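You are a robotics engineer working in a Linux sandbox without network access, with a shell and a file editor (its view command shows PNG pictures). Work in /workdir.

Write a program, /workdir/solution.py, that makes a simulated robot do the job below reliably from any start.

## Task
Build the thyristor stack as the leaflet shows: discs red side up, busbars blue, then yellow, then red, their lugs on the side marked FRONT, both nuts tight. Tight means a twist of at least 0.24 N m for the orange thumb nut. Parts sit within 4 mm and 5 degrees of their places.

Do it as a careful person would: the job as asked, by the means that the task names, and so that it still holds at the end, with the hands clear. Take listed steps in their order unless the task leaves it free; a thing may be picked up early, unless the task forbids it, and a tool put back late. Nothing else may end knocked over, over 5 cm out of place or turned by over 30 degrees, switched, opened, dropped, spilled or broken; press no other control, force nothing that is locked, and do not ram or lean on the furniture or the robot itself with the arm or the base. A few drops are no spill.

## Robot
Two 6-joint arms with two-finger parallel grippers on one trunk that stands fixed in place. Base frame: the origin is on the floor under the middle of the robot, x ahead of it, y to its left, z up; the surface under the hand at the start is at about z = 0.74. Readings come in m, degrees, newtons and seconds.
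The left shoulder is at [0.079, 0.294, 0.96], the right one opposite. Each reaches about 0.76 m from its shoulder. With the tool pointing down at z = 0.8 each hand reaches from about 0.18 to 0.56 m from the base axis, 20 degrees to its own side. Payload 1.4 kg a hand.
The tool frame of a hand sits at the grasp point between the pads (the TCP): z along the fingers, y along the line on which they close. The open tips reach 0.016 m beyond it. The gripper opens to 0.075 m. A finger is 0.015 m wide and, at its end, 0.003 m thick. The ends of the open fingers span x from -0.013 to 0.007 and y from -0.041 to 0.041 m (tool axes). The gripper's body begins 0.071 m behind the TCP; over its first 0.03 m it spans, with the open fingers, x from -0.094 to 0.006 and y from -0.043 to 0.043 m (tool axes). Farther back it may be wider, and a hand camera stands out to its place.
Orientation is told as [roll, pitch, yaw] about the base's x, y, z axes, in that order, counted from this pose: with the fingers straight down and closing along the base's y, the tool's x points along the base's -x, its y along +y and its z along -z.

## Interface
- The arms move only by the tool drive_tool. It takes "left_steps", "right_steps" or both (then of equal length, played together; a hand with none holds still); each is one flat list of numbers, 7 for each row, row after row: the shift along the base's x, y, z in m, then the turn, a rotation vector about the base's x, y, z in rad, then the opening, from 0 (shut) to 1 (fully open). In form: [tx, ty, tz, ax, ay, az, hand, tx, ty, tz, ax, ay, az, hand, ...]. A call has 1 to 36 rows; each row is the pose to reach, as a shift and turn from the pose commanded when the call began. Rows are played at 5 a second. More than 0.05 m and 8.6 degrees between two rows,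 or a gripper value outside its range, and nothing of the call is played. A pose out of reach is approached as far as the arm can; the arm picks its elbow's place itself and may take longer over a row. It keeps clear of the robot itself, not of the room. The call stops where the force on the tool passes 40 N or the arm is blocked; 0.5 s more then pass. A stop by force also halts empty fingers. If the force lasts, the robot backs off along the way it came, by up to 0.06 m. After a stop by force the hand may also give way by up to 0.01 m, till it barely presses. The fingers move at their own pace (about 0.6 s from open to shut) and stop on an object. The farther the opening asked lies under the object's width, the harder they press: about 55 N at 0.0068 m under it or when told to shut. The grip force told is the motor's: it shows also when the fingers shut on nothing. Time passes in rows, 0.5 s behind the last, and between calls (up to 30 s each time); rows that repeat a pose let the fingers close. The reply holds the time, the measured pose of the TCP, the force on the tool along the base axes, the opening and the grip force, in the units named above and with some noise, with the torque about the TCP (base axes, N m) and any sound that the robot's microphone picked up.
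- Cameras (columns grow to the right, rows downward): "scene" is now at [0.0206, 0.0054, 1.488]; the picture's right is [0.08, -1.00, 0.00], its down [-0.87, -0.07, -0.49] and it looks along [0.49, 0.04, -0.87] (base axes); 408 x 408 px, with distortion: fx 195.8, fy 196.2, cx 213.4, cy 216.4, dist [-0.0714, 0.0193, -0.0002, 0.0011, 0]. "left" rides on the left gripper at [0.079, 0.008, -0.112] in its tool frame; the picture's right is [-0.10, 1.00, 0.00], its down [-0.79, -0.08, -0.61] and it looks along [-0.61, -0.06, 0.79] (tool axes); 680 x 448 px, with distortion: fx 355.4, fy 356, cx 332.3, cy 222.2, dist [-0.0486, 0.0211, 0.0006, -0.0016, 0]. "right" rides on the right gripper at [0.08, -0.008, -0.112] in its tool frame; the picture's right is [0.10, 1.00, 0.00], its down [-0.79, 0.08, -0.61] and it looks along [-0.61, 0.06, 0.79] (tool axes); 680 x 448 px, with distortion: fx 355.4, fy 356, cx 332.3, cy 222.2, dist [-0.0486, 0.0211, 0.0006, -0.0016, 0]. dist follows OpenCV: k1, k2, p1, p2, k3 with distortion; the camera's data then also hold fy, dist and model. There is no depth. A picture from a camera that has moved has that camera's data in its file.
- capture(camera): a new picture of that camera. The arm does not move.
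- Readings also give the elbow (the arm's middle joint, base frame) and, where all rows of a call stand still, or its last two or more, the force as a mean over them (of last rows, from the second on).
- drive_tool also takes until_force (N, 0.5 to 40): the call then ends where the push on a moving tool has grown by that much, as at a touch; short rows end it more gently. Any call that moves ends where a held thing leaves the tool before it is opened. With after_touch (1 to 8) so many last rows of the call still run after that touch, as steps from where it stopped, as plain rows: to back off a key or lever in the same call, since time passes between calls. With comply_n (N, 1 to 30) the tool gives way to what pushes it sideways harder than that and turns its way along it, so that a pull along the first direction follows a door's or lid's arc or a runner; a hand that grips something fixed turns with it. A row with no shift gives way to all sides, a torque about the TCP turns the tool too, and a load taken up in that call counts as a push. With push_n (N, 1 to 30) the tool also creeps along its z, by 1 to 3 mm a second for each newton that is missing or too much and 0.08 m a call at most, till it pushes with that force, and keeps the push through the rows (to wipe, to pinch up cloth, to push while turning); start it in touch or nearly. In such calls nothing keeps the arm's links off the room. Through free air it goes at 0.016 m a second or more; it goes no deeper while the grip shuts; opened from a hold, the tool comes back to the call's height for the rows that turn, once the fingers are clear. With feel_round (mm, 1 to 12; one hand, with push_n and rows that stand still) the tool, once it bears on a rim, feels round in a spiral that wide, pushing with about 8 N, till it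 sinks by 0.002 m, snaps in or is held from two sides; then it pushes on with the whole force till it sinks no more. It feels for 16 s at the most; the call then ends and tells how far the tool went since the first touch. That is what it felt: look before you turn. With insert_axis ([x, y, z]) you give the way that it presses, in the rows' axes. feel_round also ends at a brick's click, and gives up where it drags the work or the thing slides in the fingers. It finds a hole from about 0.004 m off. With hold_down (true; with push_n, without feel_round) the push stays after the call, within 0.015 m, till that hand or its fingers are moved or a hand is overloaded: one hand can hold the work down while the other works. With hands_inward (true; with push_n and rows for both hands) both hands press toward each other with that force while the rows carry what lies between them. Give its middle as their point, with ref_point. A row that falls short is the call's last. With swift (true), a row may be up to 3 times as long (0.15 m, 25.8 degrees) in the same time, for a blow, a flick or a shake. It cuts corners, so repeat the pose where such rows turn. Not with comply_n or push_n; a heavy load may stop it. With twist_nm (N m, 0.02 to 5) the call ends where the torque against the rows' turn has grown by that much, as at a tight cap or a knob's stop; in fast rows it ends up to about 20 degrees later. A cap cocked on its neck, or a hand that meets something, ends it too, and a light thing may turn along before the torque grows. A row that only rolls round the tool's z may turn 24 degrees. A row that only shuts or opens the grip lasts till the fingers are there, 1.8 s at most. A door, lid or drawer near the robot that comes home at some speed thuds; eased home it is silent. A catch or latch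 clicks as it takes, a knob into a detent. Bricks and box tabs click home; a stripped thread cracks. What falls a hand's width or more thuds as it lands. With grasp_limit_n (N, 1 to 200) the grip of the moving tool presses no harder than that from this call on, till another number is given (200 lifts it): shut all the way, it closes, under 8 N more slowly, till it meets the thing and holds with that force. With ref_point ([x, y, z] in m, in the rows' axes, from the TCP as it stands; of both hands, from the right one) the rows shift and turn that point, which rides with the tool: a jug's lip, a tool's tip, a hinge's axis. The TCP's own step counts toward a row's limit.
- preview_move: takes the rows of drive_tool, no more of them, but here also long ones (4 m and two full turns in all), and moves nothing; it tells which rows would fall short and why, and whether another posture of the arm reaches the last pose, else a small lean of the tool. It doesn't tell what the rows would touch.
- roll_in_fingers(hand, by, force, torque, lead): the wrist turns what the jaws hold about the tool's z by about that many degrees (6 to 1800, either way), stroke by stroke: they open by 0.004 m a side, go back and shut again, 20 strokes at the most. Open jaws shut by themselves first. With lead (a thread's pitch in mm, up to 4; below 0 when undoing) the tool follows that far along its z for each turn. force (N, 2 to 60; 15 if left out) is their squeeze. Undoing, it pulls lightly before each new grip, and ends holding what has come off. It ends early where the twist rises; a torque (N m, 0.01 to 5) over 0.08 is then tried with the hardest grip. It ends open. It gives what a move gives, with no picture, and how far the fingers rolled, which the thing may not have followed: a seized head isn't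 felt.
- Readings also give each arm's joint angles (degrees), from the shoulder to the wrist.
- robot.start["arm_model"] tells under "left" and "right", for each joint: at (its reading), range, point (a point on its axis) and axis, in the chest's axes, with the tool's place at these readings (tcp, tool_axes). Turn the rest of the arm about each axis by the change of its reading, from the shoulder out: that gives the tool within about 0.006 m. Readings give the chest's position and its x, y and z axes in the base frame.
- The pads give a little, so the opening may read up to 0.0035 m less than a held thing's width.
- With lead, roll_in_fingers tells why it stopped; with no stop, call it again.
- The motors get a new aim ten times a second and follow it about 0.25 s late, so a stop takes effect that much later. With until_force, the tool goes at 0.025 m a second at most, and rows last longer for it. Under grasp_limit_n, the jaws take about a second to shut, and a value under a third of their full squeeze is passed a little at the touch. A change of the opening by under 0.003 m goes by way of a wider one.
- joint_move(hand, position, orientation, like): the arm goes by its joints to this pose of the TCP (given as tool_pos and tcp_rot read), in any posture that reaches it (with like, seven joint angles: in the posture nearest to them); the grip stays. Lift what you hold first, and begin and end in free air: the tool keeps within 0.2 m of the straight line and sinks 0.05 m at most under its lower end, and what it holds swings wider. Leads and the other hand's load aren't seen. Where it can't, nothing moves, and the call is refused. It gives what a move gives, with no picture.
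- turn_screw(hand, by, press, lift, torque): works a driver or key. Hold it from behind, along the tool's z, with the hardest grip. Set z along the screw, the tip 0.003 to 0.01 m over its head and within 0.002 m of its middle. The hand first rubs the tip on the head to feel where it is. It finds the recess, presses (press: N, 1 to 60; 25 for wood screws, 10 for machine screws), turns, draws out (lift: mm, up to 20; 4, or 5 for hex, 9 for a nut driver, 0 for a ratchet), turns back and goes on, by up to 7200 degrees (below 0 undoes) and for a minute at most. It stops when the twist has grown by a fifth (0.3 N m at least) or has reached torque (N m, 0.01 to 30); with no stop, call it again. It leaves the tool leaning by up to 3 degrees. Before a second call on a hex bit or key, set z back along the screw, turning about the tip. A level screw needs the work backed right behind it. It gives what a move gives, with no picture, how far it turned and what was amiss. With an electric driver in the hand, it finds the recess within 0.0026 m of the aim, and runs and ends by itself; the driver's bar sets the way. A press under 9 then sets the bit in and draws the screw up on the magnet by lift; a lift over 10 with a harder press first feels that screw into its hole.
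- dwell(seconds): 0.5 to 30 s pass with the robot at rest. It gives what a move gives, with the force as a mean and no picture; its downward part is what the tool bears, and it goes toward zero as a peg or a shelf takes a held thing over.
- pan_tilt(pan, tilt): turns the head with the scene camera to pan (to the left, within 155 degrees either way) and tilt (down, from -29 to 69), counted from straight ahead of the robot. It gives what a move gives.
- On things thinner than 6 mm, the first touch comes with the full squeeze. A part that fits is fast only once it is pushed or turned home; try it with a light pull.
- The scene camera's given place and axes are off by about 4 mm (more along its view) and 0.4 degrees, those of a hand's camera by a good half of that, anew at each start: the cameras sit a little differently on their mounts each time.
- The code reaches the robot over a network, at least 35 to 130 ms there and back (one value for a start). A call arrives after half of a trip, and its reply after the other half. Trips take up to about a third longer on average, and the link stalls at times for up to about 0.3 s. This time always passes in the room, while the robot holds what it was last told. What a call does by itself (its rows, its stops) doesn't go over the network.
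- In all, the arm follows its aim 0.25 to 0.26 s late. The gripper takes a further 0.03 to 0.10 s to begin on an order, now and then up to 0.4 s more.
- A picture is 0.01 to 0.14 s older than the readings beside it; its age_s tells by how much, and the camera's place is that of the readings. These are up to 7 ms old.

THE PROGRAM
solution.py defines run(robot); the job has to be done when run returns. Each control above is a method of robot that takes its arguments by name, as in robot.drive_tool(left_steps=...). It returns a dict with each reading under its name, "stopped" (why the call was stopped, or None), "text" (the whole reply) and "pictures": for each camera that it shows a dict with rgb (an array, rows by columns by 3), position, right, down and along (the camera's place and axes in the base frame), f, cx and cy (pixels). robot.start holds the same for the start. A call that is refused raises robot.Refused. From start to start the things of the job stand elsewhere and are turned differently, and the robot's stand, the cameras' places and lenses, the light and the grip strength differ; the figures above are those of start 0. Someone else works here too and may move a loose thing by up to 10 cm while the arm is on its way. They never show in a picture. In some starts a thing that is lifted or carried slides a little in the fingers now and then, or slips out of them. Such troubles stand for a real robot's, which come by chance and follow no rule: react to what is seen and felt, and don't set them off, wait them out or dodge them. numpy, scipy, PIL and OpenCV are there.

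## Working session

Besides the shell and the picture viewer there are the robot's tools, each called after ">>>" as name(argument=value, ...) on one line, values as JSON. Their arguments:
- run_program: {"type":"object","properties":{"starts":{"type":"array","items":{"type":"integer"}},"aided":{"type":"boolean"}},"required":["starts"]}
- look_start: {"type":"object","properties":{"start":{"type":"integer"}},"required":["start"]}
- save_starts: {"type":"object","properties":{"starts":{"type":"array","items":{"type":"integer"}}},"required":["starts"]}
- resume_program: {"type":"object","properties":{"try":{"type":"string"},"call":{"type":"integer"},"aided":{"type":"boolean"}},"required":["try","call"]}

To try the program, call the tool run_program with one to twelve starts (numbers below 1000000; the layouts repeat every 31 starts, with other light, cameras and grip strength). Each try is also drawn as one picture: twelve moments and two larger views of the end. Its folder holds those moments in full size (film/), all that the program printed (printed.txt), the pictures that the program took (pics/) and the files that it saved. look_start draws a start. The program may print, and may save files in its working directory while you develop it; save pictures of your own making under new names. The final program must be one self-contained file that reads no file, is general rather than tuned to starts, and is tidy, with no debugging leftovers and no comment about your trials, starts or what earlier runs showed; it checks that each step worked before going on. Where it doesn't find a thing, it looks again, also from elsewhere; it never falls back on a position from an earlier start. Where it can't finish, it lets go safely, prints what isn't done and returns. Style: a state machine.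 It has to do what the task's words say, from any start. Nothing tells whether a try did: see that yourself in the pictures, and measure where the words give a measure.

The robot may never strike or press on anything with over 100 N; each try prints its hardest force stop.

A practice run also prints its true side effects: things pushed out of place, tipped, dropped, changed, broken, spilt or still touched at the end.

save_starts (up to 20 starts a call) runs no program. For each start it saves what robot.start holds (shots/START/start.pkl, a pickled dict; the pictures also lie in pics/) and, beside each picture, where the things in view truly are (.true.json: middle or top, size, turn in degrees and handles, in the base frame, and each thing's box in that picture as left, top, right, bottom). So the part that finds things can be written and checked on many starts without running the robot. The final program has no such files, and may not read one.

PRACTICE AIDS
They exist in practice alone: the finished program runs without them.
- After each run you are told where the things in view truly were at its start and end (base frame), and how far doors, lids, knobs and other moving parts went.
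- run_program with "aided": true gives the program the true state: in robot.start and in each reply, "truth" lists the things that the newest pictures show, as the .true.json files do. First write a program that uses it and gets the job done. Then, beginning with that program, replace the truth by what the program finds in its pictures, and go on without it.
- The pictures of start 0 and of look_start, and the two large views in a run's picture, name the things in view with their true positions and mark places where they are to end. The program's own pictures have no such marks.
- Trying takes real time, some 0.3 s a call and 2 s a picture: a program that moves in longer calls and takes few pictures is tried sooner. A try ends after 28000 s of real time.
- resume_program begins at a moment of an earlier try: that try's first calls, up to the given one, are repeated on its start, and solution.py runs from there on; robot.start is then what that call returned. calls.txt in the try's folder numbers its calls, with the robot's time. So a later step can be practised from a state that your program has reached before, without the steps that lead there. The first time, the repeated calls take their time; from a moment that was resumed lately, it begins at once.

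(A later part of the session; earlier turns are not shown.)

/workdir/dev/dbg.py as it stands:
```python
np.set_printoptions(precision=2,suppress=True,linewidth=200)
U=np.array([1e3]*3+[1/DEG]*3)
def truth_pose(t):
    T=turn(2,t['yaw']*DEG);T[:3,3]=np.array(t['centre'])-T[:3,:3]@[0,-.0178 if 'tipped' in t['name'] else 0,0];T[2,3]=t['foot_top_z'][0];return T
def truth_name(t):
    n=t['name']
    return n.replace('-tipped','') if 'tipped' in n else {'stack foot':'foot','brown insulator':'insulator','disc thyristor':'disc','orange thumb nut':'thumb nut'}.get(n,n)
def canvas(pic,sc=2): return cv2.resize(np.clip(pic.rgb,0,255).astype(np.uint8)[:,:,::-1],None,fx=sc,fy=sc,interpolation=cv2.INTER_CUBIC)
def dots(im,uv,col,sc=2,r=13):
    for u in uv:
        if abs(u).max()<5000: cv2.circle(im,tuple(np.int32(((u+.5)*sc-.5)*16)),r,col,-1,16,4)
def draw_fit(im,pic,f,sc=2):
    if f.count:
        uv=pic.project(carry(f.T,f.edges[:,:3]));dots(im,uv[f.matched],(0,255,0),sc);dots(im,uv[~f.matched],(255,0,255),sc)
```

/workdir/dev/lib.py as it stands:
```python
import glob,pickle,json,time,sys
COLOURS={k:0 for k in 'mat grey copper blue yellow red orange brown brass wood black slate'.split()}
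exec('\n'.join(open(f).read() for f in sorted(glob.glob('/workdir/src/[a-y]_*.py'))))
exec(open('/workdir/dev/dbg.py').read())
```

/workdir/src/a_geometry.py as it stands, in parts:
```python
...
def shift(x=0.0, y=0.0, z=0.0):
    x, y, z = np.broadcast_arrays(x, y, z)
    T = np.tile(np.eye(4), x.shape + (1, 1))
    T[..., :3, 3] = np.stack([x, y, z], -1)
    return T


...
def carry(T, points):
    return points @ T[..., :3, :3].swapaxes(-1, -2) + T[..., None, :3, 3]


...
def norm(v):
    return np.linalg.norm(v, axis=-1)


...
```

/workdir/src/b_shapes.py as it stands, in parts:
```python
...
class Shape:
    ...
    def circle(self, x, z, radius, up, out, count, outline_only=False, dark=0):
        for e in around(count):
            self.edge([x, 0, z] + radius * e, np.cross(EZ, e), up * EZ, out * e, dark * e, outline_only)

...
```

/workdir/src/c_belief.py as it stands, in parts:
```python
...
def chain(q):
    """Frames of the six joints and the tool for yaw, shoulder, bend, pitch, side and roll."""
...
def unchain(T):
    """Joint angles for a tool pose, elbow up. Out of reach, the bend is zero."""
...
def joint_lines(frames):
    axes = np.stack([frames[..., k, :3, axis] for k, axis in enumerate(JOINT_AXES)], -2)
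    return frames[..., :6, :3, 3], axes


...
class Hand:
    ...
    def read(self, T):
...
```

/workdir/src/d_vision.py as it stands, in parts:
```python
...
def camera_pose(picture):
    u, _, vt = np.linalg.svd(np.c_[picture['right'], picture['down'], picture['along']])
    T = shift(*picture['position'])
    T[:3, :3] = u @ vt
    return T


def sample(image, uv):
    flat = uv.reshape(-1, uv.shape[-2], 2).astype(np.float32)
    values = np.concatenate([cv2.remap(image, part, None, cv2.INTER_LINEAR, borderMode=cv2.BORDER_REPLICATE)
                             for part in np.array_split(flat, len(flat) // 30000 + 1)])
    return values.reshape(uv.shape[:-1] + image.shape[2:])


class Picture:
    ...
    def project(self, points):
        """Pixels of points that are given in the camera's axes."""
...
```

View /workdir/start0/pics/000_scene.png

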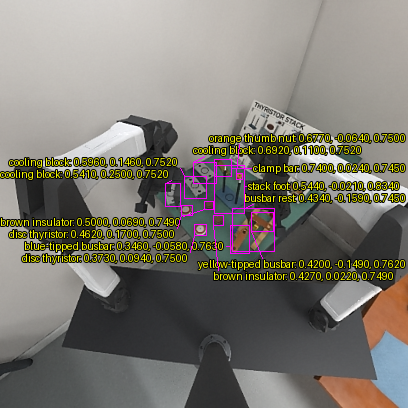

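```bash
cd /workdir; cat dev/kin.py dev/base.py dev/e1.py dev/e2.py dev/collect.py; cat dev/see0.py | head -120; ls runs/010_start0 runs/008_start0 runs/008_start0/pics | head -60; cat shots/0/pics/*scene*.true.json | head -c 3500
```

```text
import numpy as np
from scipy.spatial.transform import Rotation as Rot
R0 = np.diag([-1.0, 1.0, -1.0])
def rpy2R(rpy):
    return Rot.from_euler('xyz', rpy, degrees=True).as_matrix() @ R0
def R2rpy(R):
    return Rot.from_matrix(R @ R0.T).as_euler('xyz', degrees=True)
def rotv(v):
    import cv2
    return cv2.Rodrigues(np.asarray(v,float))[0]
def logR(R):
    import cv2
    return cv2.Rodrigues(R)[0].ravel()
def tool(yaw,pitch,roll=0):
    "tool leaning forward by pitch, heading yaw"
    return Rot.from_euler('ZYX',[yaw,-pitch,roll],degrees=True).as_matrix()@R0
IDX=[0,1,3,4,5,6]
class Kin:
    def __init__(s,start,side):
        m=start['arm_model'][side]; c=np.array(start['chest position'])
        s.at=np.radians(np.array(m['at'])[IDX]); s.rng=np.radians(np.array(m['range'])[IDX])
        s.pt=np.array(m['point'])[IDX]+c; s.ax=np.array(m['axis'])[IDX]; s.ax/=np.linalg.norm(s.ax,axis=1)[:,None]
        s.tcp=np.array(m['tcp'])+c
        u,_,vt=np.linalg.svd(np.array(m['tool_axes']).T); s.R=u@vt
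    def fk(s,q,jac=False):
        R=np.eye(3);t=np.zeros(3);P=[];A=[]
        for i in range(6):
            P.append(R@s.pt[i]+t);A.append(R@s.ax[i])
            Ri=rotv(s.ax[i]*(q[i]-s.at[i]))
            t=t+R@(s.pt[i]-Ri@s.pt[i]);R=R@Ri
        p=R@s.tcp+t;Rt=R@s.R
        if not jac: return p,Rt
        A=np.array(A);P=np.array(P)
        return p,Rt,np.vstack([np.cross(A,p-P).T,A.T]),P
    def ik(s,p,R,q0=None,it=60):
        if q0 is None:
            q=np.radians([0,40,70,50,90,0.]); d=np.array(p)-s.pt[0]; q[0]=np.arctan2(d[1],d[0])*s.ax[0][2]
        else: q=q0.copy()
        W=np.array([1,1,1,.2,.2,.2])
        lo=s.rng[:,0].copy();lo[2]=np.radians(14)
        for k in range(it):
            pp,RR,J,_=s.fk(q,True)
            e=np.r_[p-pp,logR(R@RR.T)]*W
            if np.linalg.norm(e)<1e-5:break
            Jw=J*W[:,None]
            dq=np.linalg.solve(Jw.T@Jw+1e-4*np.eye(6),Jw.T@e)
            dq*=min(1,0.4/np.abs(dq).max())
            q=np.clip(q+dq,lo,s.rng[:,1])
        return q,np.linalg.norm(e)
import time, pickle, cv2
class Arm:
    def __init__(s, robot, side):
        s.robot=robot; s.side=side
        r=robot.start
        s.p=np.array(r[side+'_tool_pos']); s.R=rpy2R(r[side+'_tcp_rot']); s.g=min(1,r[side+'_opening']/0.075)
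        s.last=r; s.K=Kin(ST or r,side)
    def go(s,p=None,R=None,g=None,step=0.04,ang=7.0,hold=0,**kw):
        p=s.p if p is None else np.array(p,float); R=s.R if R is None else R; g=s.g if g is None else g
        rv=Rot.from_matrix(R@s.R.T).as_rotvec()
        n=int(max(1,np.ceil(np.linalg.norm(p-s.p)/step),np.ceil(np.degrees(np.linalg.norm(rv))/ang)))
        rows=[]
        for i in range(1,n+1):
            rows+=list((p-s.p)*i/n)+list(rv*i/n)+[g]
            q,e=s.K.ik(s.p+(p-s.p)*i/n,rotv(rv*i/n)@s.R)
            if e>1e-3: print('   IK miss row',i,e,np.round(np.degrees(q)))
        rows+=rows[-7:]*hold
        t=time.time()
        r=s.robot.drive_tool(**{s.side+'_steps':[float(x) for x in rows]},**kw)
        s.p=p;s.R=R;s.g=g;s.last=r
        if r['stopped'] or np.linalg.norm(p-r[s.side+'_tool_pos'])>.02: s.p=np.array(r[s.side+'_tool_pos']);s.R=rpy2R(r[s.side+'_tcp_rot']);print('resync')
        print(s.side,'go',np.round(p,4),np.round(R2rpy(R),1),'->',r[s.side+'_tool_pos'],r[s.side+'_tcp_rot'],r[s.side+'_ft_force'],r[s.side+'_opening'],r['stopped'],'t',r['time'],'real %.1f'%(time.time()-t))
        return r
ST=None
def run(robot):
    L=Arm(robot,'left'); Rr=Arm(robot,'right')
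    F=np.array([.544,-.021,.74]);X=np.array([-1,-1,0])/2**.5;Y=np.array([1,-1,0])/2**.5
    W=lambda x,y,z:F+x*X+y*Y+[0,0,z]
    Rr.go([0.25,-0.40,1.0],tool(0,10))
    L.go(W(-.095,-.12,.2),tool(-45,40),0)
    L.go(W(-.1,.03,.12),tool(-45,65))
    for z in np.arange(.08,.019,-.006):
        r=L.go(W(-.1,.03,z),hold=2)
        if r['stopped'] or r['left_ft_force'][2]>15: break
    robot.capture(camera='left');robot.capture(camera='scene')
    L.go(W(-.1,.0,.12))
    L.go(W(-.05,-.14,.15),tool(-45,40))
    L.go(W(0,-.075,.08),tool(-45,35))
    L.go(W(0,-.062,.022))
    for y in np.arange(-.055,.03,.01):
        r=L.go(W(0,y,.022),hold=1)
    robot.capture(camera='left')
    L.go(W(0,-.08,.1))
    L.go(W(0,-.16,.2))
    robot.capture(camera='left')
def run(robot):
    np.set_printoptions(precision=2,suppress=True,linewidth=200)
    L=Arm(robot,'left'); A=Arm(robot,'right')
    L.go([0.26,0.24,1.0],tool(-20,10))
    A.go([0.45,-0.1,1.0],tool(40,45),hold=3)
    q0,_=A.K.ik(A.p,A.R)
    def step(dq,rows=1):
        p,R=A.K.fk(q0+np.radians(dq))
        row=[float(x) for x in list(p-A.p)+list(logR(R@A.R.T))+[1]]
        r=robot.drive_tool(right_steps=row*rows);A.p,A.R=p,R
        q,_=A.K.ik(np.array(r['right_tool_pos']),rpy2R(r['right_tcp_rot']),q0)
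        print('%.2f'%dq[0],rows,np.degrees(q-q0),r['right_ft_force'],r['right_ft_torque'],r['time'])
        return r
    s=np.array([1,1,1,1,1,1.])
    for v in list(np.arange(0,1.3,.1))+[1.2,1.2]+list(np.arange(1.1,-.7,-.1))+[1.5,1.5,1.5,0,0,0]: r=step(s*v)
    for v in [1,0,1,0]: r=step(s*v,4)
    print(r['text'])
    print(r['right_tool_pos'],r['right_tcp_rot'])
    p=robot.capture(camera='right');print({k:v for k,v in p['pictures']['right'].items() if k!='rgb'},p['text'])
    print(robot.preview_move(right_steps=[.3,0,0,0,0,0,1]))
def grip_points():
    P=[]
    for y in (-.055,0,.055):
        for x,z in [(0,.016),(0,-.02),(-.03,-.03),(0.006,-.065),(-.045,-.065),(-.094,-.065),(-.094,-.09),(0.006,-.09)]:
            P.append((x,y,z))
    P+=[(.087,0,-.122),(.04,0,-.12),(-.045,0,-.13),(-.1,0,-.17),(-.045,0,-.17)]
    return np.array(P)
GP=grip_points()
def clear(p,R,foot):
    W=p+GP@R.T
    if W[:,2].min()<0.80: return False
    X=np.array([-1,-1,0])/2**.5;Y=np.array([1,-1,0])/2**.5
    d=W-foot;x=d@X;y=d@Y
    for sx in(-.041,.041):
        dist=np.sqrt((x-sx)**2+y**2+np.maximum(0,W[:,2]-.928)**2)
        if dist.min()<.045:return False
    if y.max()>0.12 or x.min()<-.2 or W[:,1].max()>(0.35 if p[1]>.1 and R[1,2]<0 else 0.12): return False
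    return True
LOG=[]
def snap(robot,A):
    r=robot.capture(camera=A.side)
    d={k:v for k,v in A.last.items() if k not in('text','pictures')}
    d['pic']=r['pictures'][A.side];d['side']=A.side;d['truth']=r.get('truth');d['cmd']=(A.p.copy(),A.R.copy(),A.g)
    LOG.append(d)
def path_ok(A,p,R,foot):
    rv=logR(R@A.R.T);q=None
    for t in np.linspace(0,1,12)[1:]:
        pp=A.p+(p-A.p)*t;RR=rotv(rv*t)@A.R
        if not clear(pp,RR,foot):return False
        q,e=A.K.ik(pp,RR,q)
        if e>1e-4 or np.degrees(q[2])<30: return False
    return True
def run(robot):
    rng=np.random.default_rng(int(abs(robot.start['left_tool_pos'][1])*1e4))
    L=Arm(robot,'left'); Rr=Arm(robot,'right')
    r=robot.start
    L.go([0.26,0.24,1.0],tool(-20,10));Rr.go([0.25,-0.40,1.0],tool(0,10))
    r=robot.capture(camera='scene')
    tr=r['truth'];tr=tr['things'] if isinstance(tr,dict) else tr
    LOG.append(dict(side='scene',pic=r['pictures']['scene'],truth=tr,start={k:v for k,v in robot.start.items() if k!='pictures'}))
    foot=np.array([t for t in tr+robot.start['truth'] if t['name']=='stack foot'][0]['centre']);foot[2]=0.75
    for A,yaw0 in((L,-40),(Rr,35)):
        A.go([0.33,0.15 if A is L else -0.2,0.98],tool(yaw0*.7,25))
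        n=0
        for k in range(3000):
            yaw=yaw0+rng.uniform(-40,40);pit=rng.uniform(0,45)
            R=tool(yaw,pit,rng.normal()*4)
            view=R@np.array([-np.sin(np.radians(22)),0,np.cos(np.radians(22))])
            cam=foot+rng.normal(size=3)*[.04,.04,.02]-view*rng.uniform(.18,.4)
            p=cam-R@np.array([.079,0,-.112])
            if not path_ok(A,p,R,foot):continue
            A.go(p,R,1.0 if n%4 else rng.choice([0,.25,.5,.75]),hold=1);snap(robot,A);n+=1
            if n>=22:break
        A.go([A.p[0],A.p[1],max(A.p[2],.97)],g=1)
        A.go([0.33,0.15 if A is L else -0.2,0.98],tool(yaw0*.7,25))
        A.go([0.26,0.24 if A is L else -0.4,1.0],tool(-20 if A is L else 0,10))
    L.go([0.33,0.17,1.0],tool(-40,35));L.go([0.34,0.05,1.0],tool(-85,62))
    for y,g in [(0,0),(90,0),(90,1),(-60,1)]:
        Rr.go([0.33,-0.14,0.97],tool(y,0),g,hold=3);L.last=Rr.last;snap(robot,L)
    pickle.dump(LOG,open('log.pkl','wb'))
import numpy as np, cv2
from kin import *
Z=np.array([0,0,1.])
def T(R=np.eye(3),p=(0,0,0)):
    M=np.eye(4);M[:3,:3]=R;M[:3,3]=p;return M
def inv(M): return T(M[:3,:3].T,-M[:3,:3].T@M[:3,3])
def app(M,P): return P@M[:3,:3].T+M[:3,3]
def rz(d): return rotv([0,0,np.radians(d)])
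class Pic:
    def __init__(s,p):
        s.rgb=p['rgb'];s.h,s.w=s.rgb.shape[:2]
        u,_,vt=np.linalg.svd(np.c_[p['right'],p['down'],p['along']]);s.T0=T(u@vt,p['position']);s.T=s.T0.copy()
        s.f=np.array([p['f'],p.get('fy',p['f'])]);s.c=np.array([p['cx'],p['cy']]);s.k=np.array(p['dist'])
        s.img=cv2.GaussianBlur(s.rgb.astype(np.float32),(0,0),0.7)
        gx=cv2.Scharr(s.img,-1,1,0)/32;gy=cv2.Scharr(s.img,-1,0,1)/32
        s.gx,s.gy=gx,gy
    def proj(s,C):
        z=np.maximum(C[...,2],1e-3);x=C[...,0]/z;y=C[...,1]/z;r=np.minimum(x*x+y*y,2.5)
        k1,k2,p1,p2,_=s.k;g=1+k1*r+k2*r*r
        return np.stack([x*g+2*p1*x*y+p2*(r+2*x*x),y*g+p1*(r+2*y*y)+2*p2*x*y],-1)*s.f+s.c
    def uv(s,P): return s.proj(app(inv(s.T),P))
    def ray(s,uv):
        K=np.array([[s.f[0],0,s.c[0]],[0,s.f[1],s.c[1]],[0,0,1]])
        n=cv2.undistortPoints(np.array(uv,float).reshape(-1,1,2),K,s.k).reshape(-1,2)
        return np.c_[n,np.ones(len(n))]@s.T[:3,:3].T
    def hit(s,uv,z):
        d=s.ray(uv);return s.T[:3,3]+d*((z-s.T[2,3])/d[:,2])[:,None]
def samp(im,uv):
    return cv2.remap(im,uv[...,0].astype(np.float32),uv[...,1].astype(np.float32),cv2.INTER_LINEAR,borderMode=cv2.BORDER_REPLICATE)
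class Shape:
    def __init__(s): s.E=[];s.cyl=[];s.sol=[]
    def line(s,a,b,n1,n2,n,sil=0,dark=(0,0,0)):
        a,b=np.array(a,float),np.array(b,float)
        for t in (np.arange(n)+.5)/n: s.E.append(np.r_[a+(b-a)*t,(b-a)/np.linalg.norm(b-a),n1,n2,dark,sil])
    def circle(s,c,r,up,out,n,sil=0,dark=0):
        for a in np.arange(n)*2*np.pi/n:
            e=np.array([np.cos(a),np.sin(a),0])
            s.E.append(np.r_[c+r*e,np.cross(Z,e),up*Z,out*e,dark*e,sil])
    def box(s,lo,hi,n=(12,7,2),sil=0,skip=()):
        s.solid(lo,hi);B=np.array([lo,hi],float);I=np.eye(3)
        for k in range(3):
            if not n[k]: continue
            i,j=(k+1)%3,(k+2)%3
            for a in(0,1):
                for b in(0,1):
                    if k<2 and 'bottom' in skip and (a if i==2 else b)==0: continue
                    p=np.zeros(3);p[i]=B[a,i];p[j]=B[b,j];q=p.copy();p[k]=B[0,k];q[k]=B[1,k]
                    s.line(p,q,I[i]*(2*a-1),I[j]*(2*b-1),n[k],sil)
    def solid(s,lo,hi):
        s.sol.append(np.c_[np.r_[np.eye(3),-np.eye(3)],np.r_[hi,-np.array(lo)]])
    def drum(s,x,r,z0,z1,n=0,sil=0,dark=0,m=3):
        a=np.arange(12)*np.pi/6;N=np.c_[np.cos(a),np.sin(a),0*a]
        s.sol.append(np.r_[np.c_[N,N[:,0]*x+r*.97],[[0,0,1,z1],[0,0,-1,-z0]]])
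        if n: s.circle([x,0,z1],r,1,1,n,sil,dark);s.circle([x,0,z0],r,-1,1,n,1,dark)
        for z in z0+(z1-z0)*(np.arange(m)+.5)/m: s.cyl.append([x,0,z,r,dark])
    def ring(s,z,D):
        for r,o in((D['ro'],1),(D['ri'],-1)):
            s.circle([0,0,z+D['rh']],r,1,o,20,1,-o);s.circle([0,0,z],r,-1,o,20,1,-o)
    def done(s):
        s.E=np.array(s.E);s.cyl=np.array(s.cyl).reshape(-1,5);return s
    def edges(s,eye):
        E=s.E;v=eye-E[:,:3];v/=np.linalg.norm(v,axis=1)[:,None];a=(v*E[:,6:9]).sum(1);b=(v*E[:,9:12]).sum(1)
        ok=np.where(E[:,15]>0,(a>0)^(b>0),(a>0)|(b>0))
        ok&=~((E[:,15]==0)&(np.abs(E[:,12:15]).sum(1)>0)&(a<.08))
        P,Tn,Dk=[E[:,:3]],[E[:,3:6]],[E[:,12:15]];oks=[ok]
        if len(s.cyl):
            C=s.cyl[:,:3];r=s.cyl[:,3:4];d=(eye-C)*[1,1,0];l=np.linalg.norm(d,axis=1)[:,None];d/=l;c=np.minimum(r/l,.99)
            for sg in(1,-1):
                e=d*c+sg*np.cross(Z,d)*np.sqrt(1-c*c)
                P.append(C+r*e);Tn.append(np.tile(Z,(len(C),1)));Dk.append(e*s.cyl[:,4:5]);oks.append(np.ones(len(C),bool))
        return np.vstack(P),np.vstack(Tn),np.vstack(Dk),np.concatenate(oks)
D0=dict(fh=.012,ro=.019,ri=.0165,rh=.0025,rs=.041,r1=.0052,z1=.163,r2=.004,z3=.188,bh=.022,bl=.055,bw=.028,bhole=.0065,
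 ir=.021,ib=.015,iz0=.004,iz1=.014,iz2=.018,dr=.0245,db=.015,dz0=.004,dz1=.016,dz2=.02,
 sl=.054,sw=.015,st=.002,shole=.0065,lw=.009,ly=.05,lx=.022,lh=.024,cl=.058,cw=.015,ch=.01,chole=.005,nr=.0155,nz0=.005,nz1=.02,nhole=.004,fl=.065,fw=.0375)
def shapes(D):
    S={}
    s=Shape();s.box((-D['fl'],-D['fw'],0),(D['fl'],D['fw'],D['fh']));s.ring(D['fh'],D)
    for x in(-D['rs'],D['rs']):
        s.drum(x,D['r1'],D['fh'],D['z1'],dark=-1,m=16);s.circle([x,0,D['fh']],D['r1'],-1,1,10,1,-1)
        s.drum(x,D['r2'],D['z1']+.003,D['z3'],m=4);s.circle([x,0,D['z3']],D['r2'],1,1,10,1)
    S['stack foot']=s.done()
    s=Shape();s.box((-D['bl'],-D['bw'],0),(D['bl'],D['bw'],D['bh']),n=(12,7,0),skip=['bottom']);s.ring(D['bh'],D)
    for x in(-D['rs'],D['rs']):s.circle([x,0,D['bh']],D['bhole'],1,-1,12,0,-1)
    S['cooling block']=s.done()
    s=Shape();s.drum(0,D['ir'],D['iz0'],D['iz1'],24);s.drum(0,D['ib'],D['iz1'],D['iz2'],20,m=0);S['brown insulator']=s.done()
    s=Shape();s.drum(0,D['dr'],D['dz0'],D['dz1'],24);s.drum(0,D['db'],D['dz1'],D['dz2'],20,m=0);S['disc thyristor']=s.done()
    for nm,k in(('blue',-1),('yellow',0),('red',1)):
        s=Shape();s.box((-D['sl'],-D['sw'],0),(D['sl'],D['sw'],D['st']),n=(12,4,0),sil=1);x=k*D['lx']
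        s.box((x-D['lw'],-D['ly'],0),(x+D['lw'],-D['sw'],D['st']),n=(0,4,0),sil=1)
        s.box((x-D['lw'],-D['ly'],0),(x+D['lw'],-D['ly']+D['st'],D['lh']),n=(4,0,4),sil=1)
        for x in(-D['rs'],D['rs']):s.circle([x,0,D['st']],D['shole'],1,-1,12,1);s.circle([x,0,0],D['shole'],-1,-1,12,1)
        S[nm+'-tipped busbar']=s.done()
    s=Shape();s.box((-D['cl'],-D['cw'],0),(D['cl'],D['cw'],D['ch']),n=(12,4,1))
    for x in(-D['rs'],D['rs']):s.circle([x,0,D['ch']],D['chole'],1,-1,10,0,-1)
    S['clamp bar']=s.done()
    s=Shape();s.drum(0,D['nr'],D['nz0'],D['nz1'],24,sil=1);s.circle([0,0,D['nz1']],D['nhole'],1,-1,8,0,-1);S['orange thumb nut']=s.done()
    return S
def hidden(eye,P,solids):
    out=np.zeros(len(P),bool);d=P-eye;l=np.linalg.norm(d,axis=1)
    for H in solids:
        a=d@H[:,:3].T;b=H[:,3]-H[:,:3]@eye-3e-4
        with np.errstate(divide='ignore',invalid='ignore'): t=b/a
        out|=np.where(a<0,t,0).max(1)<np.minimum(np.where(a>0,t,9).min(1),1-.001/l)
    return out
def move_solid(H,M):
    n=H[:,:3]@M[:3,:3].T;return np.c_[n,H[:,3]+n@M[:3,3]]
from scipy.spatial import ConvexHull
def hull(P,grow=0):
    e=np.unique(np.round(ConvexHull(P).equations,6),axis=0);return np.c_[e[:,:3],grow-e[:,3]]
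def gripper(op,grow=.003):
    out=[]
    for sg in(1,-1):
        h=op/2
        out.append(hull([(x,sg*(h+y),z) for x,y,z in[(.003,0,.016),(-.004,0,.016),(.003,.003,.016),(-.004,.003,.016),(.006,0,-.07),(.006,.025,-.07),(.006,.02,-.045),(-.065,0,-.062),(-.065,.025,-.062)]],grow))
        out.append(hull([(x,sg*(h+y),z) for x in(.006,-.094) for y in(-.002,.025) for z in(-.058,-.072)],grow))
    out.append(hull([(x,y,z) for x in(.006,-.094) for y in(-.045,.045) for z in(-.062,-.1)],grow))
    return out
def truth_pose(t):
    n=t['name'];R=rz(t['yaw']);c=np.array(t['centre'])
    off=np.array([0,-.0175 if 'busbar' in n else 0,t['size'][2]/2])
runs/008_start0:
calls.txt
film
film.png
log.pkl
pics
printed.txt
solution.py

runs/008_start0/pics:
000_left.json
000_left.png
000_right.json
000_right.png
000_scene.json
000_scene.png
003_scene.json
003_scene.png
006_left.json
006_left.png
008_left.json
008_left.png
011_left.json
011_left.png
013_left.json
013_left.png
015_left.json
015_left.png
018_left.json
018_left.png
020_left.json
020_left.png
022_left.json
022_left.png
025_left.json
025_left.png
027_left.json
027_left.png
029_left.json
029_left.png
032_left.json
032_left.png
034_left.json
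034_left.png
036_left.json
036_left.png
039_left.json
039_left.png
041_left.json
041_left.png
043_left.json
043_left.png
046_left.json
046_left.png
048_left.json
048_left.png
050_left.json
050_left.png
052_left.json
052_left.png
{"time_s": 0.0, "things": [{"name": "brown insulator", "centre": [0.5, 0.069, 0.749], "size": [0.042, 0.042, 0.018], "yaw": -132.0, "tilt": 0, "foot_top_z": [0.74, 0.758], "box": [204, 201, 213, 209]}, {"name": "blue-tipped busbar", "centre": [0.346, -0.058, 0.763], "size": [0.108, 0.065, 0.024], "yaw": 152.0, "tilt": 17, "foot_top_z": [0.74, 0.785], "box": [230, 225, 249, 253]}, {"name": "cooling block", "centre": [0.541, 0.25, 0.752], "size": [0.11, 0.056, 0.025], "yaw": -158.0, "tilt": 0, "foot_top_z": [0.74, 0.765], "box": [165, 183, 180, 206]}, {"name": "disc thyristor", "centre": [0.462, 0.17, 0.75], "size": [0.05, 0.05, 0.02], "yaw": -149.0, "tilt": 0, "foot_top_z": [0.74, 0.76], "box": [181, 205, 192, 215]}, {"name": "yellow-tipped busbar", "centre": [0.42, -0.149, 0.762], "size": [0.108, 0.065, 0.024], "yaw": -125.0, "tilt": 0, "foot_top_z": [0.75, 0.774], "box": [251, 212, 273, 231]}, {"name": "cooling block", "centre": [0.596, 0.146, 0.752], "size": [0.11, 0.056, 0.025], "yaw": -142.0, "tilt": 0, "foot_top_z": [0.74, 0.765], "box": [184, 176, 206, 198]}, {"name": "disc thyristor", "centre": [0.373, 0.094, 0.75], "size": [0.05, 0.05, 0.02], "yaw": 146.0, "tilt": 0, "foot_top_z": [0.74, 0.76], "box": [194, 224, 206, 235]}, {"name": "red-tipped busbar", "centre": [0.501, -0.207, 0.762], "size": [0.108, 0.065, 0.024], "yaw": -125.0, "tilt": 0, "foot_top_z": [0.75, 0.774]}, {"name": "cooling block", "centre": [0.692, 0.11, 0.752], "size": [0.11, 0.056, 0.025], "yaw": -137.0, "tilt": 0, "foot_top_z": [0.74, 0.765], "box": [193, 162, 216, 183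]}, {"name": "brown insulator", "centre": [0.427, 0.022, 0.749], "size": [0.042, 0.042, 0.018], "yaw": 24.0, "tilt": 0, "foot_top_z": [0.74, 0.758], "box": [213, 215, 223, 225]}, {"name": "clamp bar", "centre": [0.74, 0.024, 0.745], "size": [0.116, 0.03, 0.01], "yaw": -149.0, "tilt": 0, "foot_top_z": [0.74, 0.75], "box": [214, 159, 231, 176]}, {"name": "orange thumb nut", "centre": [0.677, -0.064, 0.75], "size": [0.032, 0.032, 0.02], "yaw": 118.0, "tilt": 0, "foot_top_z": [0.74, 0.76], "box": [236, 173, 242, 179]}, {"name": "orange thumb nut", "centre": [0.585, -0.144, 0.75], "size": [0.032, 0.032, 0.02], "yaw": 67.0, "tilt": 0, "foot_top_z": [0.74, 0.76]}, {"name": "busbar rest", "centre": [0.434, -0.159, 0.745], "size": [0.108, 0.25, 0.01], "yaw": -125.0, "tilt": 0, "foot_top_z": [0.74, 0.75], "box": [232, 208, 274, 251]}, {"name": "stack foot", "centre": [0.544, -0.021, 0.834], "size": [0.13, 0.075, 0.188], "yaw": -135.0, "tilt": 0, "foot_top_z": [0.74, 0.928], "box": [214, 165, 244, 213]}]}
```

View /workdir/runs/008_start0/pics/013_left.png

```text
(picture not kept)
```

```bash
cd /workdir; python3 -c "
from PIL import Image
import glob
for f in ['runs/009_start0/film.png']+sorted(glob.glob('runs/009_start0/film/*'))[-3:]: print(f,Image.open(f).size)
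"; cat dev/mont.py; cat runs/009_start0/printed.txt | cut -c1-220; cat runs/009_start0/calls.txt | head -5 | cut -c1-200
```

```text
runs/009_start0/film.png (1280, 1000)
runs/009_start0/film/09_30s.png (640, 400)
runs/009_start0/film/10_30s.png (640, 400)
runs/009_start0/film/11_34s.png (640, 400)
import sys,cv2,numpy as np,os
# mont.py out cols scale files...
out,cols,sc=sys.argv[1],int(sys.argv[2]),float(sys.argv[3])
ims=[]
for f in sys.argv[4:]:
    im=cv2.imread(f)
    if 'scene' not in f and 'film' not in f and 'dbg' not in f: im=im[::-1,::-1].copy()
    im=cv2.resize(im,None,fx=sc,fy=sc,interpolation=cv2.INTER_CUBIC if sc>1 else cv2.INTER_AREA)
    cv2.putText(im,os.path.basename(f)[:-4],(5,15),0,.5,(0,255,255),1)
    ims.append(im)
H=max(i.shape[0] for i in ims);W=max(i.shape[1] for i in ims)
ims=[cv2.copyMakeBorder(i,0,H-i.shape[0],0,W-i.shape[1],0) for i in ims]
while len(ims)%cols: ims.append(ims[0]*0)
cv2.imwrite(out,np.vstack([np.hstack(ims[i:i+cols]) for i in range(0,len(ims),cols)]))
right go [ 0.25 -0.4   1.  ] [  0. -10.   0.] -> [0.2489, -0.4004, 1.0001] [-0.1, -9.9, -0.2] [0.1, 0.4, -0.1] 0.075 None t 2.2 real 1.9
left go [0.5263 0.131  0.94  ] [  0. -40. -45.] -> [0.5245, 0.1305, 0.942] [0.1, -39.9, -44.8] [0.2, -0.7, 1.0] 0.0 None t 4.5 real 2.5
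left go [0.6359 0.0285 0.86  ] [ -0. -65. -45.] -> [0.635, 0.0319, 0.86] [0.1, -64.6, -45.1] [-2.4, 1.0, 0.7] 0.0 None t 6.1 real 1.4
left go [0.6359 0.0285 0.82  ] [ -0. -65. -45.] -> [0.6384, 0.0303, 0.8242] [0.8, -65.2, -45.7] [-0.5, 0.6, 0.2] 0.0 None t 7.4 real 1.5
left go [0.6359 0.0285 0.814 ] [ -0. -65. -45.] -> [0.6377, 0.0306, 0.8167] [0.5, -64.8, -45.4] [-0.4, 0.3, 0.6] 0.0 None t 8.6 real 0.8
left go [0.6359 0.0285 0.808 ] [ -0. -65. -45.] -> [0.6385, 0.0306, 0.813] [0.8, -65.2, -45.7] [0.3, -0.8, 1.0] 0.0 None t 9.8 real 0.9
left go [0.6359 0.0285 0.802 ] [ -0. -65. -45.] -> [0.6376, 0.0304, 0.8054] [0.6, -65.0, -45.5] [-0.4, 0.2, 0.7] 0.0 None t 10.9 real 0.8
left go [0.6359 0.0285 0.796 ] [ -0. -65. -45.] -> [0.637, 0.0302, 0.7994] [0.5, -64.9, -45.5] [-0.3, 1.4, 0.3] 0.0 None t 12.1 real 0.9
left go [0.6359 0.0285 0.79  ] [ -0. -65. -45.] -> [0.6374, 0.0301, 0.7969] [0.5, -65.0, -45.5] [-1.0, 1.6, 1.9] 0.0 None t 13.2 real 1.7
left go [0.6359 0.0285 0.784 ] [ -0. -65. -45.] -> [0.6394, 0.0296, 0.7976] [0.8, -65.5, -45.6] [-3.2, 1.4, 5.2] 0.0 None t 14.4 real 1.9
resync
left go [0.6359 0.0285 0.778 ] [ -0. -65. -45.] -> [0.6441, 0.0274, 0.8016] [2.6, -67.2, -47.3] [-3.0, 0.8, 5.6] 0.0 None t 15.6 real 1.3
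resync
left go [0.6359 0.0285 0.772 ] [  2.6 -67.2 -47.3] -> [0.6552, 0.023, 0.8122] [11.2, -72.2, -55.3] [-2.4, 1.8, 11.2] 0.0 None t 16.7 real 1.4
resync
left go [0.6359 0.0285 0.766 ] [ 11.2 -72.2 -55.3] -> [0.6629, 0.0186, 0.8286] [41.2, -78.7, -84.2] [-7.0, 2.8, 22.2] 0.0 None t 18.1 real 2.0
resync
left go [0.6147 0.0497 0.86  ] [ 41.2 -78.7 -84.2] -> [0.5978, 0.0411, 0.809] [33.0, -75.9, -78.6] [5.4, -4.7, 5.1] 0.0 None t 19.1 real 1.0
resync
left go [0.4804 0.1134 0.89  ] [  0. -40. -45.] -> [0.4412, 0.1386, 0.8112] [-6.2, -25.9, -36.4] [-1.7, 0.8, 0.1] 0.0 None t 20.9 real 1.6
left go [0.491 0.032 0.82 ] [  0. -35. -45.] -> [0.491, 0.0322, 0.8242] [0.4, -35.6, -45.2] [2.3, -1.5, -1.0] 0.0 None t 22.1 real 1.3
left go [0.5002 0.0228 0.762 ] [  0. -35. -45.] -> [0.5001, 0.0241, 0.7654] [0.3, -35.5, -45.2] [-3.0, 2.0, 0.6] 0.0 None t 23.0 real 0.8
left go [0.5051 0.0179 0.762 ] [  0. -35. -45.] -> [0.507, 0.0182, 0.767] [0.4, -36.0, -45.3] [-0.7, 0.2, 0.6] 0.0 None t 24.0 real 1.0
left go [0.5122 0.0108 0.762 ] [  0. -35. -45.] -> [0.5137, 0.0111, 0.7668] [0.4, -36.0, -45.3] [-1.0, 1.2, -0.1] 0.0 None t 24.9 real 1.4
left go [0.5193 0.0037 0.762 ] [  0. -35. -45.] -> [0.5164, 0.0094, 0.7673] [0.0, -34.5, -44.8] [-3.2, 3.0, 2.4] 0.0 None t 25.9 real 0.9
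left go [ 0.5263 -0.0033  0.762 ] [  0. -35. -45.] -> [0.517, 0.0085, 0.7689] [-0.2, -32.4, -44.4] [-5.2, 3.6, 5.3] 0.0 None t 26.9 real 1.0
resync
left go [ 0.5334 -0.0104  0.762 ] [  0. -35. -45.] -> [0.5182, 0.007, 0.7715] [-0.2, -30.3, -44.4] [-9.9, 8.0, 8.2] 0.0 None t 27.8 real 1.1
left go [ 0.5405 -0.0175  0.762 ] [ -0.2 -30.3 -44.4] -> [0.5519, -0.0176, 0.7682] [1.1, -32.1, -44.6] [-7.9, 7.2, 7.6] 0.0 None t 28.8 real 1.0
left go [ 0.5475 -0.0245  0.762 ] [ -0.2 -30.3 -44.4] -> [0.5586, -0.0241, 0.7694] [1.5, -31.7, -44.7] [-12.8, 11.7, 7.6] 0.0 None t 29.7 real 1.3
left go [ 0.5546 -0.0316  0.762 ] [ -0.2 -30.3 -44.4] -> [0.5664, -0.0325, 0.7701] [1.6, -32.1, -44.7] [-9.8, 7.7, 7.2] 0.0 None t 30.7 real 1.5
left go [ 0.5617 -0.0387  0.762 ] [ -0.2 -30.3 -44.4] -> [0.5703, -0.0437, 0.771] [0.7, -32.1, -45.1] [-5.4, 4.7, 6.8] 0.0 None t 31.6 real 1.3
resync
left go [0.4874 0.0356 0.84  ] [ -0.2 -30.3 -44.4] -> [0.5059, 0.0162, 0.8346] [0.7, -35.8, -45.2] [3.8, -1.8, -0.1] 0.0 None t 33.1 real 2.1
left go [0.4309 0.0921 0.94  ] [  0.7 -35.8 -45.2] -> [0.4305, 0.0931, 0.9385] [0.7, -35.7, -45.2] [2.5, -2.2, 0.8] 0.0 None t 34.4 real 1.1
1 2.2 s drive_tool
2 4.5 s drive_tool
3 6.1 s drive_tool
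4 7.4 s drive_tool
5 8.6 s drive_tool
```

```bash
cd /workdir; for d in runs/00[78]*; do echo $d; ls -l --time-style=full-iso $d/pics | awk '{print $7}' | sort | sed -n '2p;$p'; tail -1 $d/calls.txt; ls -l --time-style=full-iso $d/printed.txt| awk '{print $7}'; done; grep -o 'real [0-9.]*' runs/008_start0/printed.txt | awk '{s+=$2;n++} END{print s,n}'
cat > dev/t7.py <<'E'
exec(open('/workdir/dev/lib.py').read())
def read_pose(r,side):
    T=shift(*r[side+'_tool_pos']);T[:3,:3]=Rotation.from_euler('xyz',r[side+'_tcp_rot'],degrees=True).as_matrix();return T@DOWN
A=[];B=[]
for run in ['008_start0','008_start21','008_start22']:
    log=pickle.load(open(f'runs/{run}/log.pkl','rb'))
    for d in log[1:45]:
        s=d['side'];P=shift(.0598,.3 if s=='left' else -.3,.9599)
        C=shift(*d['cmd'][0]);C[:3,:3]=d['cmd'][1]
        q=unchain(inv(P)@read_pose(d,s));qc=unchain(inv(P)@C);F=chain(q);pl,ax=joint_lines(F)
        f=np.array(d[s+'_ft_force']);m=np.array(d[s+'_ft_torque'])
        A.append(q-qc);B.append((np.cross(ax,F[6,:3,3]-pl)@f+ax@m))
A=np.array(A);B=np.array(B)
print(A.mean(0)/DEG,A.std(0)/DEG,B.mean(0),B.std(0));print([ (np.polyfit(A[:,k],B[:,k],1).round(2),np.corrcoef(A[:,k],B[:,k])[0,1].round(2)) for k in range(6)])
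st=pickle.load(open('shots/0/start.pkl','rb'));print(st['arm_model']['left']['point'][0],st['arm_model']['left']['range'],st['chest position'],list(st.keys()))
E
python3 dev/t7.py
```

```text
runs/007_start0
00:00:00.000000000
00:00:00.000000000
3 4.4 s capture
11:52:49.206825227
runs/007_start21
00:00:00.000000000
00:00:00.000000000
3 4.0 s capture
11:52:49.866825251
runs/007_start7
00:00:00.000000000
00:00:00.000000000
109 109.6 s capture
11:54:04.125533158
runs/008_start0
00:00:00.000000000
00:00:00.000000000
109 111.2 s capture
11:57:03.186927695
runs/008_start21
00:00:00.000000000
00:00:00.000000000
109 106.7 s capture
11:57:02.289108029
runs/008_start22
00:00:00.000000000
00:00:00.000000000
109 111.0 s capture
11:58:12.083134849
 
[ 0.   -0.2   0.32 -0.2   0.01 -0.01] [0.17 0.53 0.63 0.43 0.26 0.26] [-0.04  0.11  0.16  0.13 -0.01 -0.01] [0.24 0.44 0.8  0.6  0.1  0.08]
[(array([24.38, -0.04]), np.float64(0.3)), (array([-18.86,   0.05]), np.float64(-0.4)), (array([39.55, -0.06]), np.float64(0.54)), (array([-36.76,   0.  ]), np.float64(-0.46)), (array([-3.26, -0.01]), np.float64(-0.16)), (array([ 5.62, -0.01]), np.float64(0.31))]
[0.06, 0.3, -0.0409] [[-148.0, 173.0], [-88.0, 118.0], [0.0, 0.0], [2.0, 175.0], [-88.0, 88.0], [2.0, 178.0], [-118.0, 118.0]] [-0.0002, -0.0, 0.9599] ['stopped', 'text', 'time', 'left_tool_pos', 'left_tcp_rot', 'left_ft_force', 'left_ft_torque', 'left_opening', 'left_grip_force', 'left_joint angles', 'left_elbow', 'right_tool_pos', 'right_tcp_rot', 'right_ft_force', 'right_ft_torque', 'right_opening', 'right_grip_force', 'right_joint angles', 'right_elbow', 'chest position', 'chest axes', 'head pan, tilt', 'pictures', 'arm_model']
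```

```bash
cd /workdir; cat > dev/t8.py <<'E'
exec(open('/workdir/dev/lib.py').read())
# top views of the table in the foot's axes, from the head camera
ims=[]
for n in (0,6,7,12,15,22):
    st=pickle.load(open(f'shots/{n}/start.pkl','rb'));tr=json.load(open(glob.glob(f'shots/{n}/pics/*scene*.true.json')[0]))['things']
    F=truth_pose([t for t in tr if t['name']=='stack foot'][0]);pic=Picture(st['pictures']['scene'],None);V=inv(camera_pose(st['pictures']['scene']))
    x,y=np.meshgrid(np.arange(-.45,.45,.0025),np.arange(.5,-.4,-.0025));P=carry(V@F,np.stack([x,y,0*x],-1).reshape(-1,3))
    im=sample(pic.rgb,pic.project(P).reshape(x.shape+(2,)));im=np.ascontiguousarray(np.clip(im*1.3,0,255).astype(np.uint8)[:,:,::-1])
    for k in range(-4,5):
        for j in range(-3,5): cv2.circle(im,(180+40*k,200-40*j),1,(0,0,255),-1)
    cv2.putText(im,str(n),(5,15),0,.5,(0,255,255));ims.append(im)
cv2.imwrite('m.png',np.vstack([np.hstack(ims[:3]),np.hstack(ims[3:])]))
E
python3 dev/t8.py
```

```text
Traceback (most recent call last):
  File "/workdir/dev/t8.py", line 6, in <module>
    F=truth_pose([t for t in tr if t['name']=='stack foot'][0]);pic=Picture(st['pictures']['scene'],None);V=inv(camera_pose(st['pictures']['scene']))
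                 ~~~~~~~~~~~~~~~~~~~~~~~~~~~~~~~~~~~~~~~~~~^^^
IndexError: list index out of range
```

View /workdir/m.png

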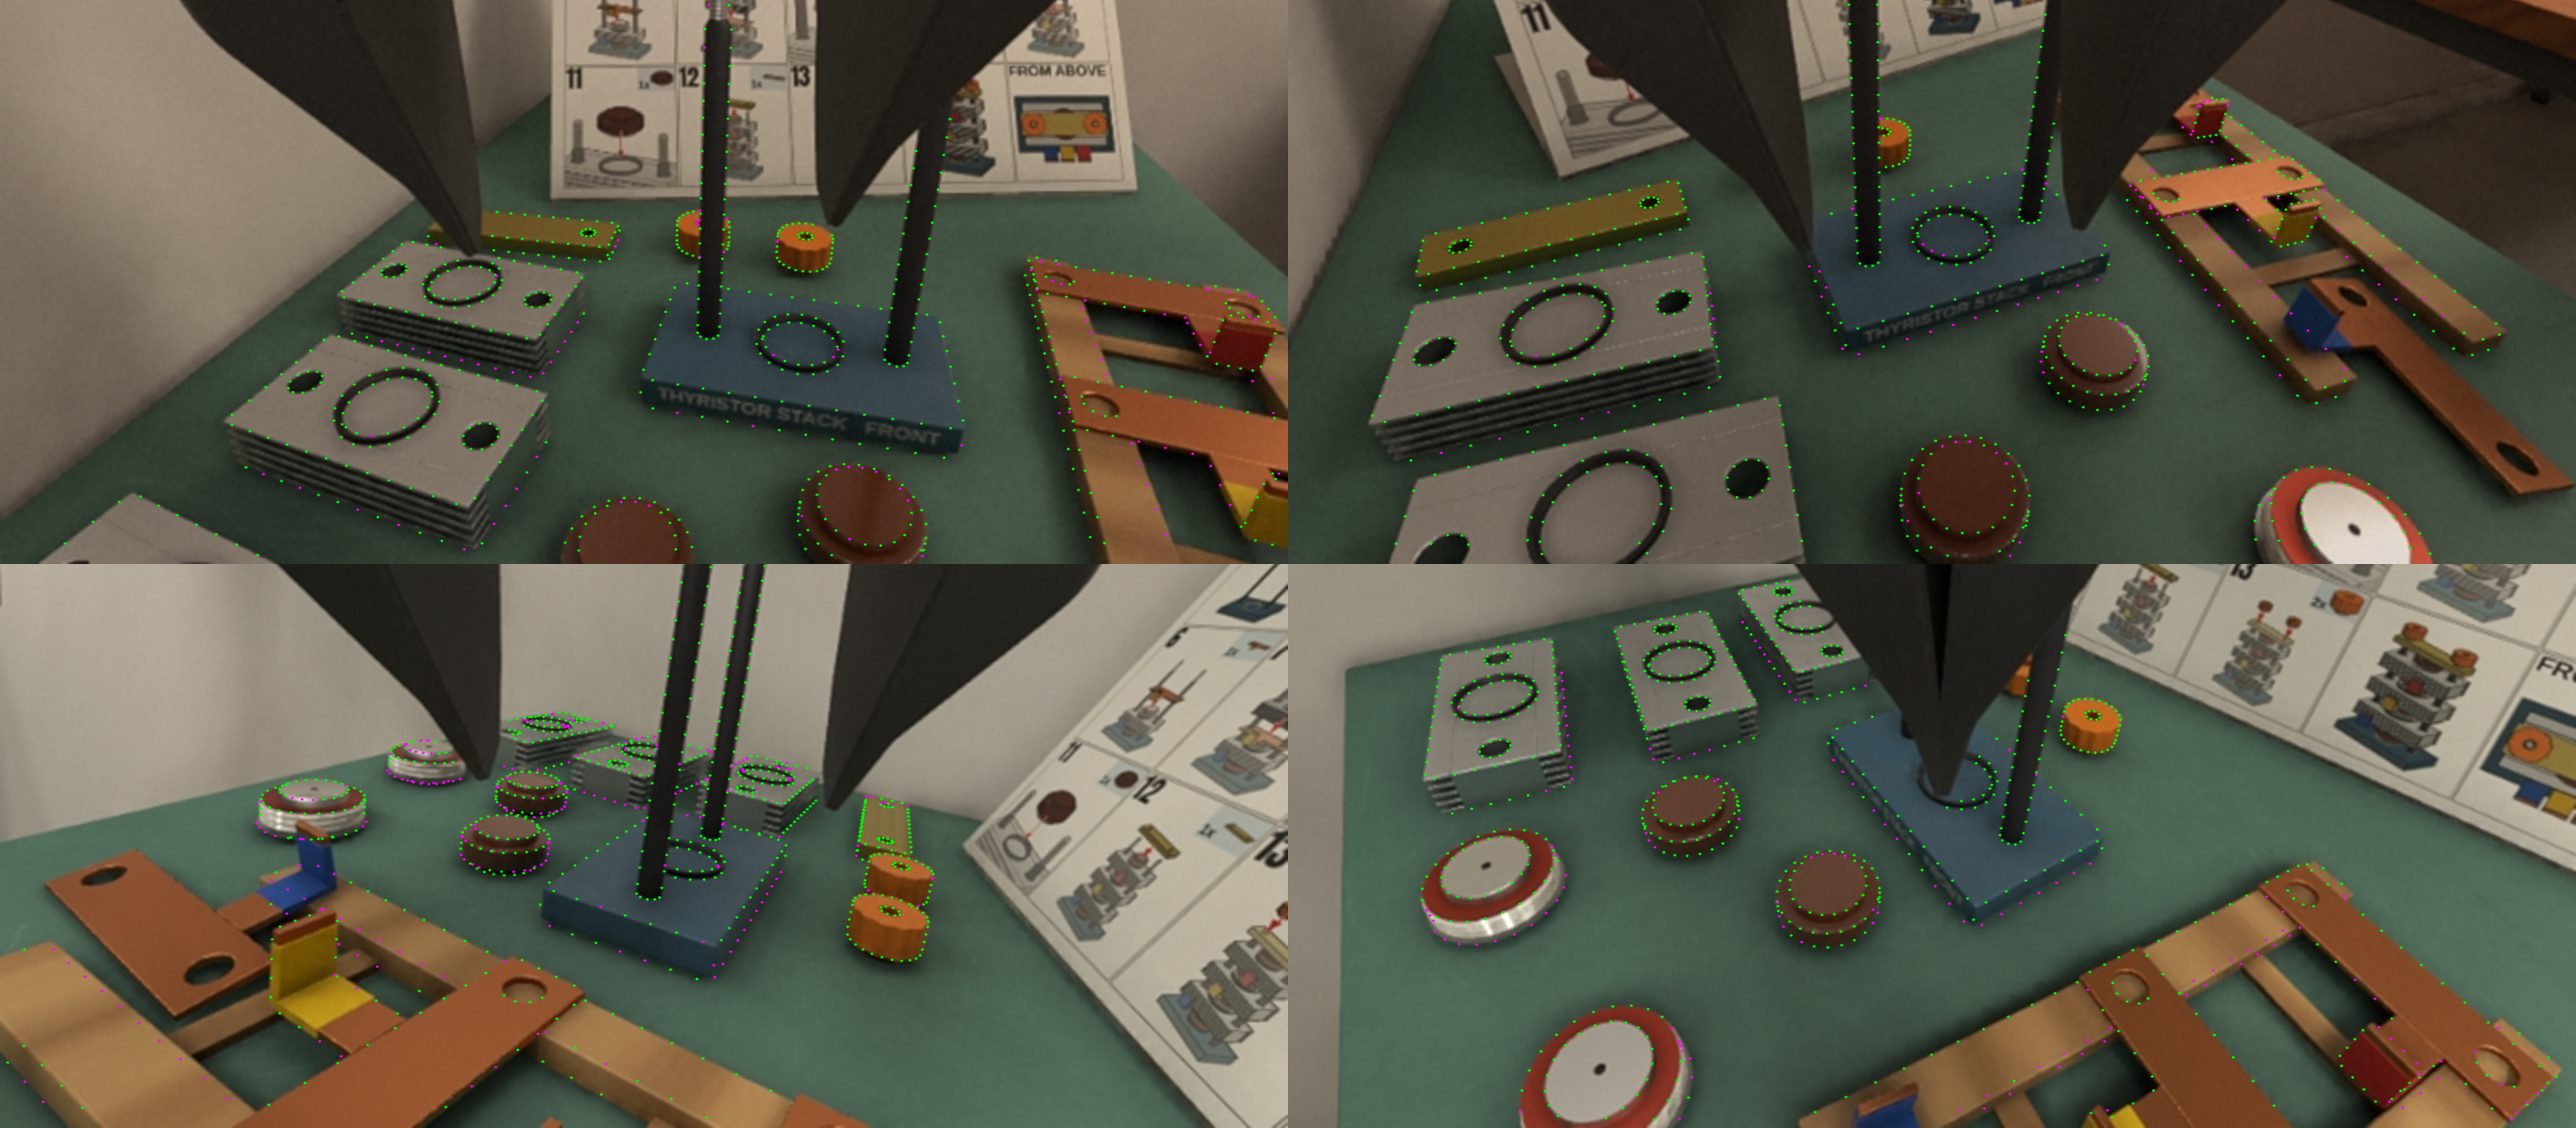

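```bash
cd /workdir; cat >> dev/dbg.py <<'E'
def merged_truth(n):
    out=[]
    for f in sorted(glob.glob(f'/workdir/shots/{n}/pics/*.true.json')):
        for t in json.load(open(f))['things']:
            if not any(u['name']==t['name'] and np.linalg.norm(np.subtract(t['centre'],u['centre']))<.01 for u in out): out.append(t)
    return out
E
cat > dev/t8.py <<'E'
exec(open('/workdir/dev/lib.py').read())
from collections import Counter
full=Counter(truth_name(t) for t in merged_truth(0))
for n in range(31):
    c=Counter(truth_name(t) for t in merged_truth(n));print(n,dict(full-c),dict(c-full),[(t['name'][:4],t['tilt']) for t in merged_truth(n) if t['tilt']])
ims=[]
for n in (0,6,7,12,15,22):
    st=pickle.load(open(f'shots/{n}/start.pkl','rb'));tr=merged_truth(n)
    F=truth_pose([t for t in tr if t['name']=='stack foot'][0]);pic=Picture(st['pictures']['scene'],None);V=inv(camera_pose(st['pictures']['scene']))
    x,y=np.meshgrid(np.arange(-.45,.45,.0025),np.arange(.5,-.4,-.0025));P=carry(V@F,np.stack([x,y,0*x],-1).reshape(-1,3))
    im=sample(pic.rgb,pic.project(P).reshape(x.shape+(2,)));im=np.ascontiguousarray(np.clip(im*1.3,0,255).astype(np.uint8)[:,:,::-1])
    for k in range(-4,5):
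        for j in range(-3,5): cv2.circle(im,(180+40*k,200-40*j),1,(0,0,255),-1)
    cv2.putText(im,str(n),(5,15),0,.5,(0,255,255));ims.append(im)
cv2.imwrite('m.png',np.vstack([np.hstack(ims[:3]),np.hstack(ims[3:])]))
E
rm m.png; python3 dev/t8.py
```

```text
0 {} {} [('blue', 17)]
1 {} {} []
2 {} {} []
3 {} {} [('red-', 7)]
4 {} {} []
5 {} {} [('red-', 9)]
6 {} {'leaflet': 1} [('red-', 10)]
7 {} {'leaflet': 1} [('blue', 10)]
8 {} {} [('red-', 7)]
9 {} {'leaflet': 1} [('red-', 8)]
10 {} {} [('red-', 10)]
11 {} {} [('red-', 15)]
12 {'foot': 1} {'label printer': 1} [('blue', 7)]
13 {} {} []
14 {} {} []
15 {} {} [('red-', 13)]
16 {} {'leaflet': 1} []
17 {} {'leaflet': 1} [('red-', 11)]
18 {} {} [('blue', 6), ('red-', 9)]
19 {} {'leaflet': 1} []
20 {} {'leaflet': 1} []
21 {} {} [('red-', 11)]
22 {} {} [('blue', 11)]
23 {} {} [('blue', 8)]
24 {} {} [('red-', 17)]
25 {} {} []
26 {} {} []
27 {} {'leaflet': 1} [('blue', 11)]
28 {} {'leaflet': 1} [('blue', 12), ('red-', 9)]
29 {} {'leaflet': 1} []
30 {} {'leaflet': 1} []Traceback (most recent call last):
  File "/workdir/dev/t8.py", line 9, in <module>
    F=truth_pose([t for t in tr if t['name']=='stack foot'][0]);pic=Picture(st['pictures']['scene'],None);V=inv(camera_pose(st['pictures']['scene']))
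                 ~~~~~~~~~~~~~~~~~~~~~~~~~~~~~~~~~~~~~~~~~~^^^
IndexError: list index out of range
```

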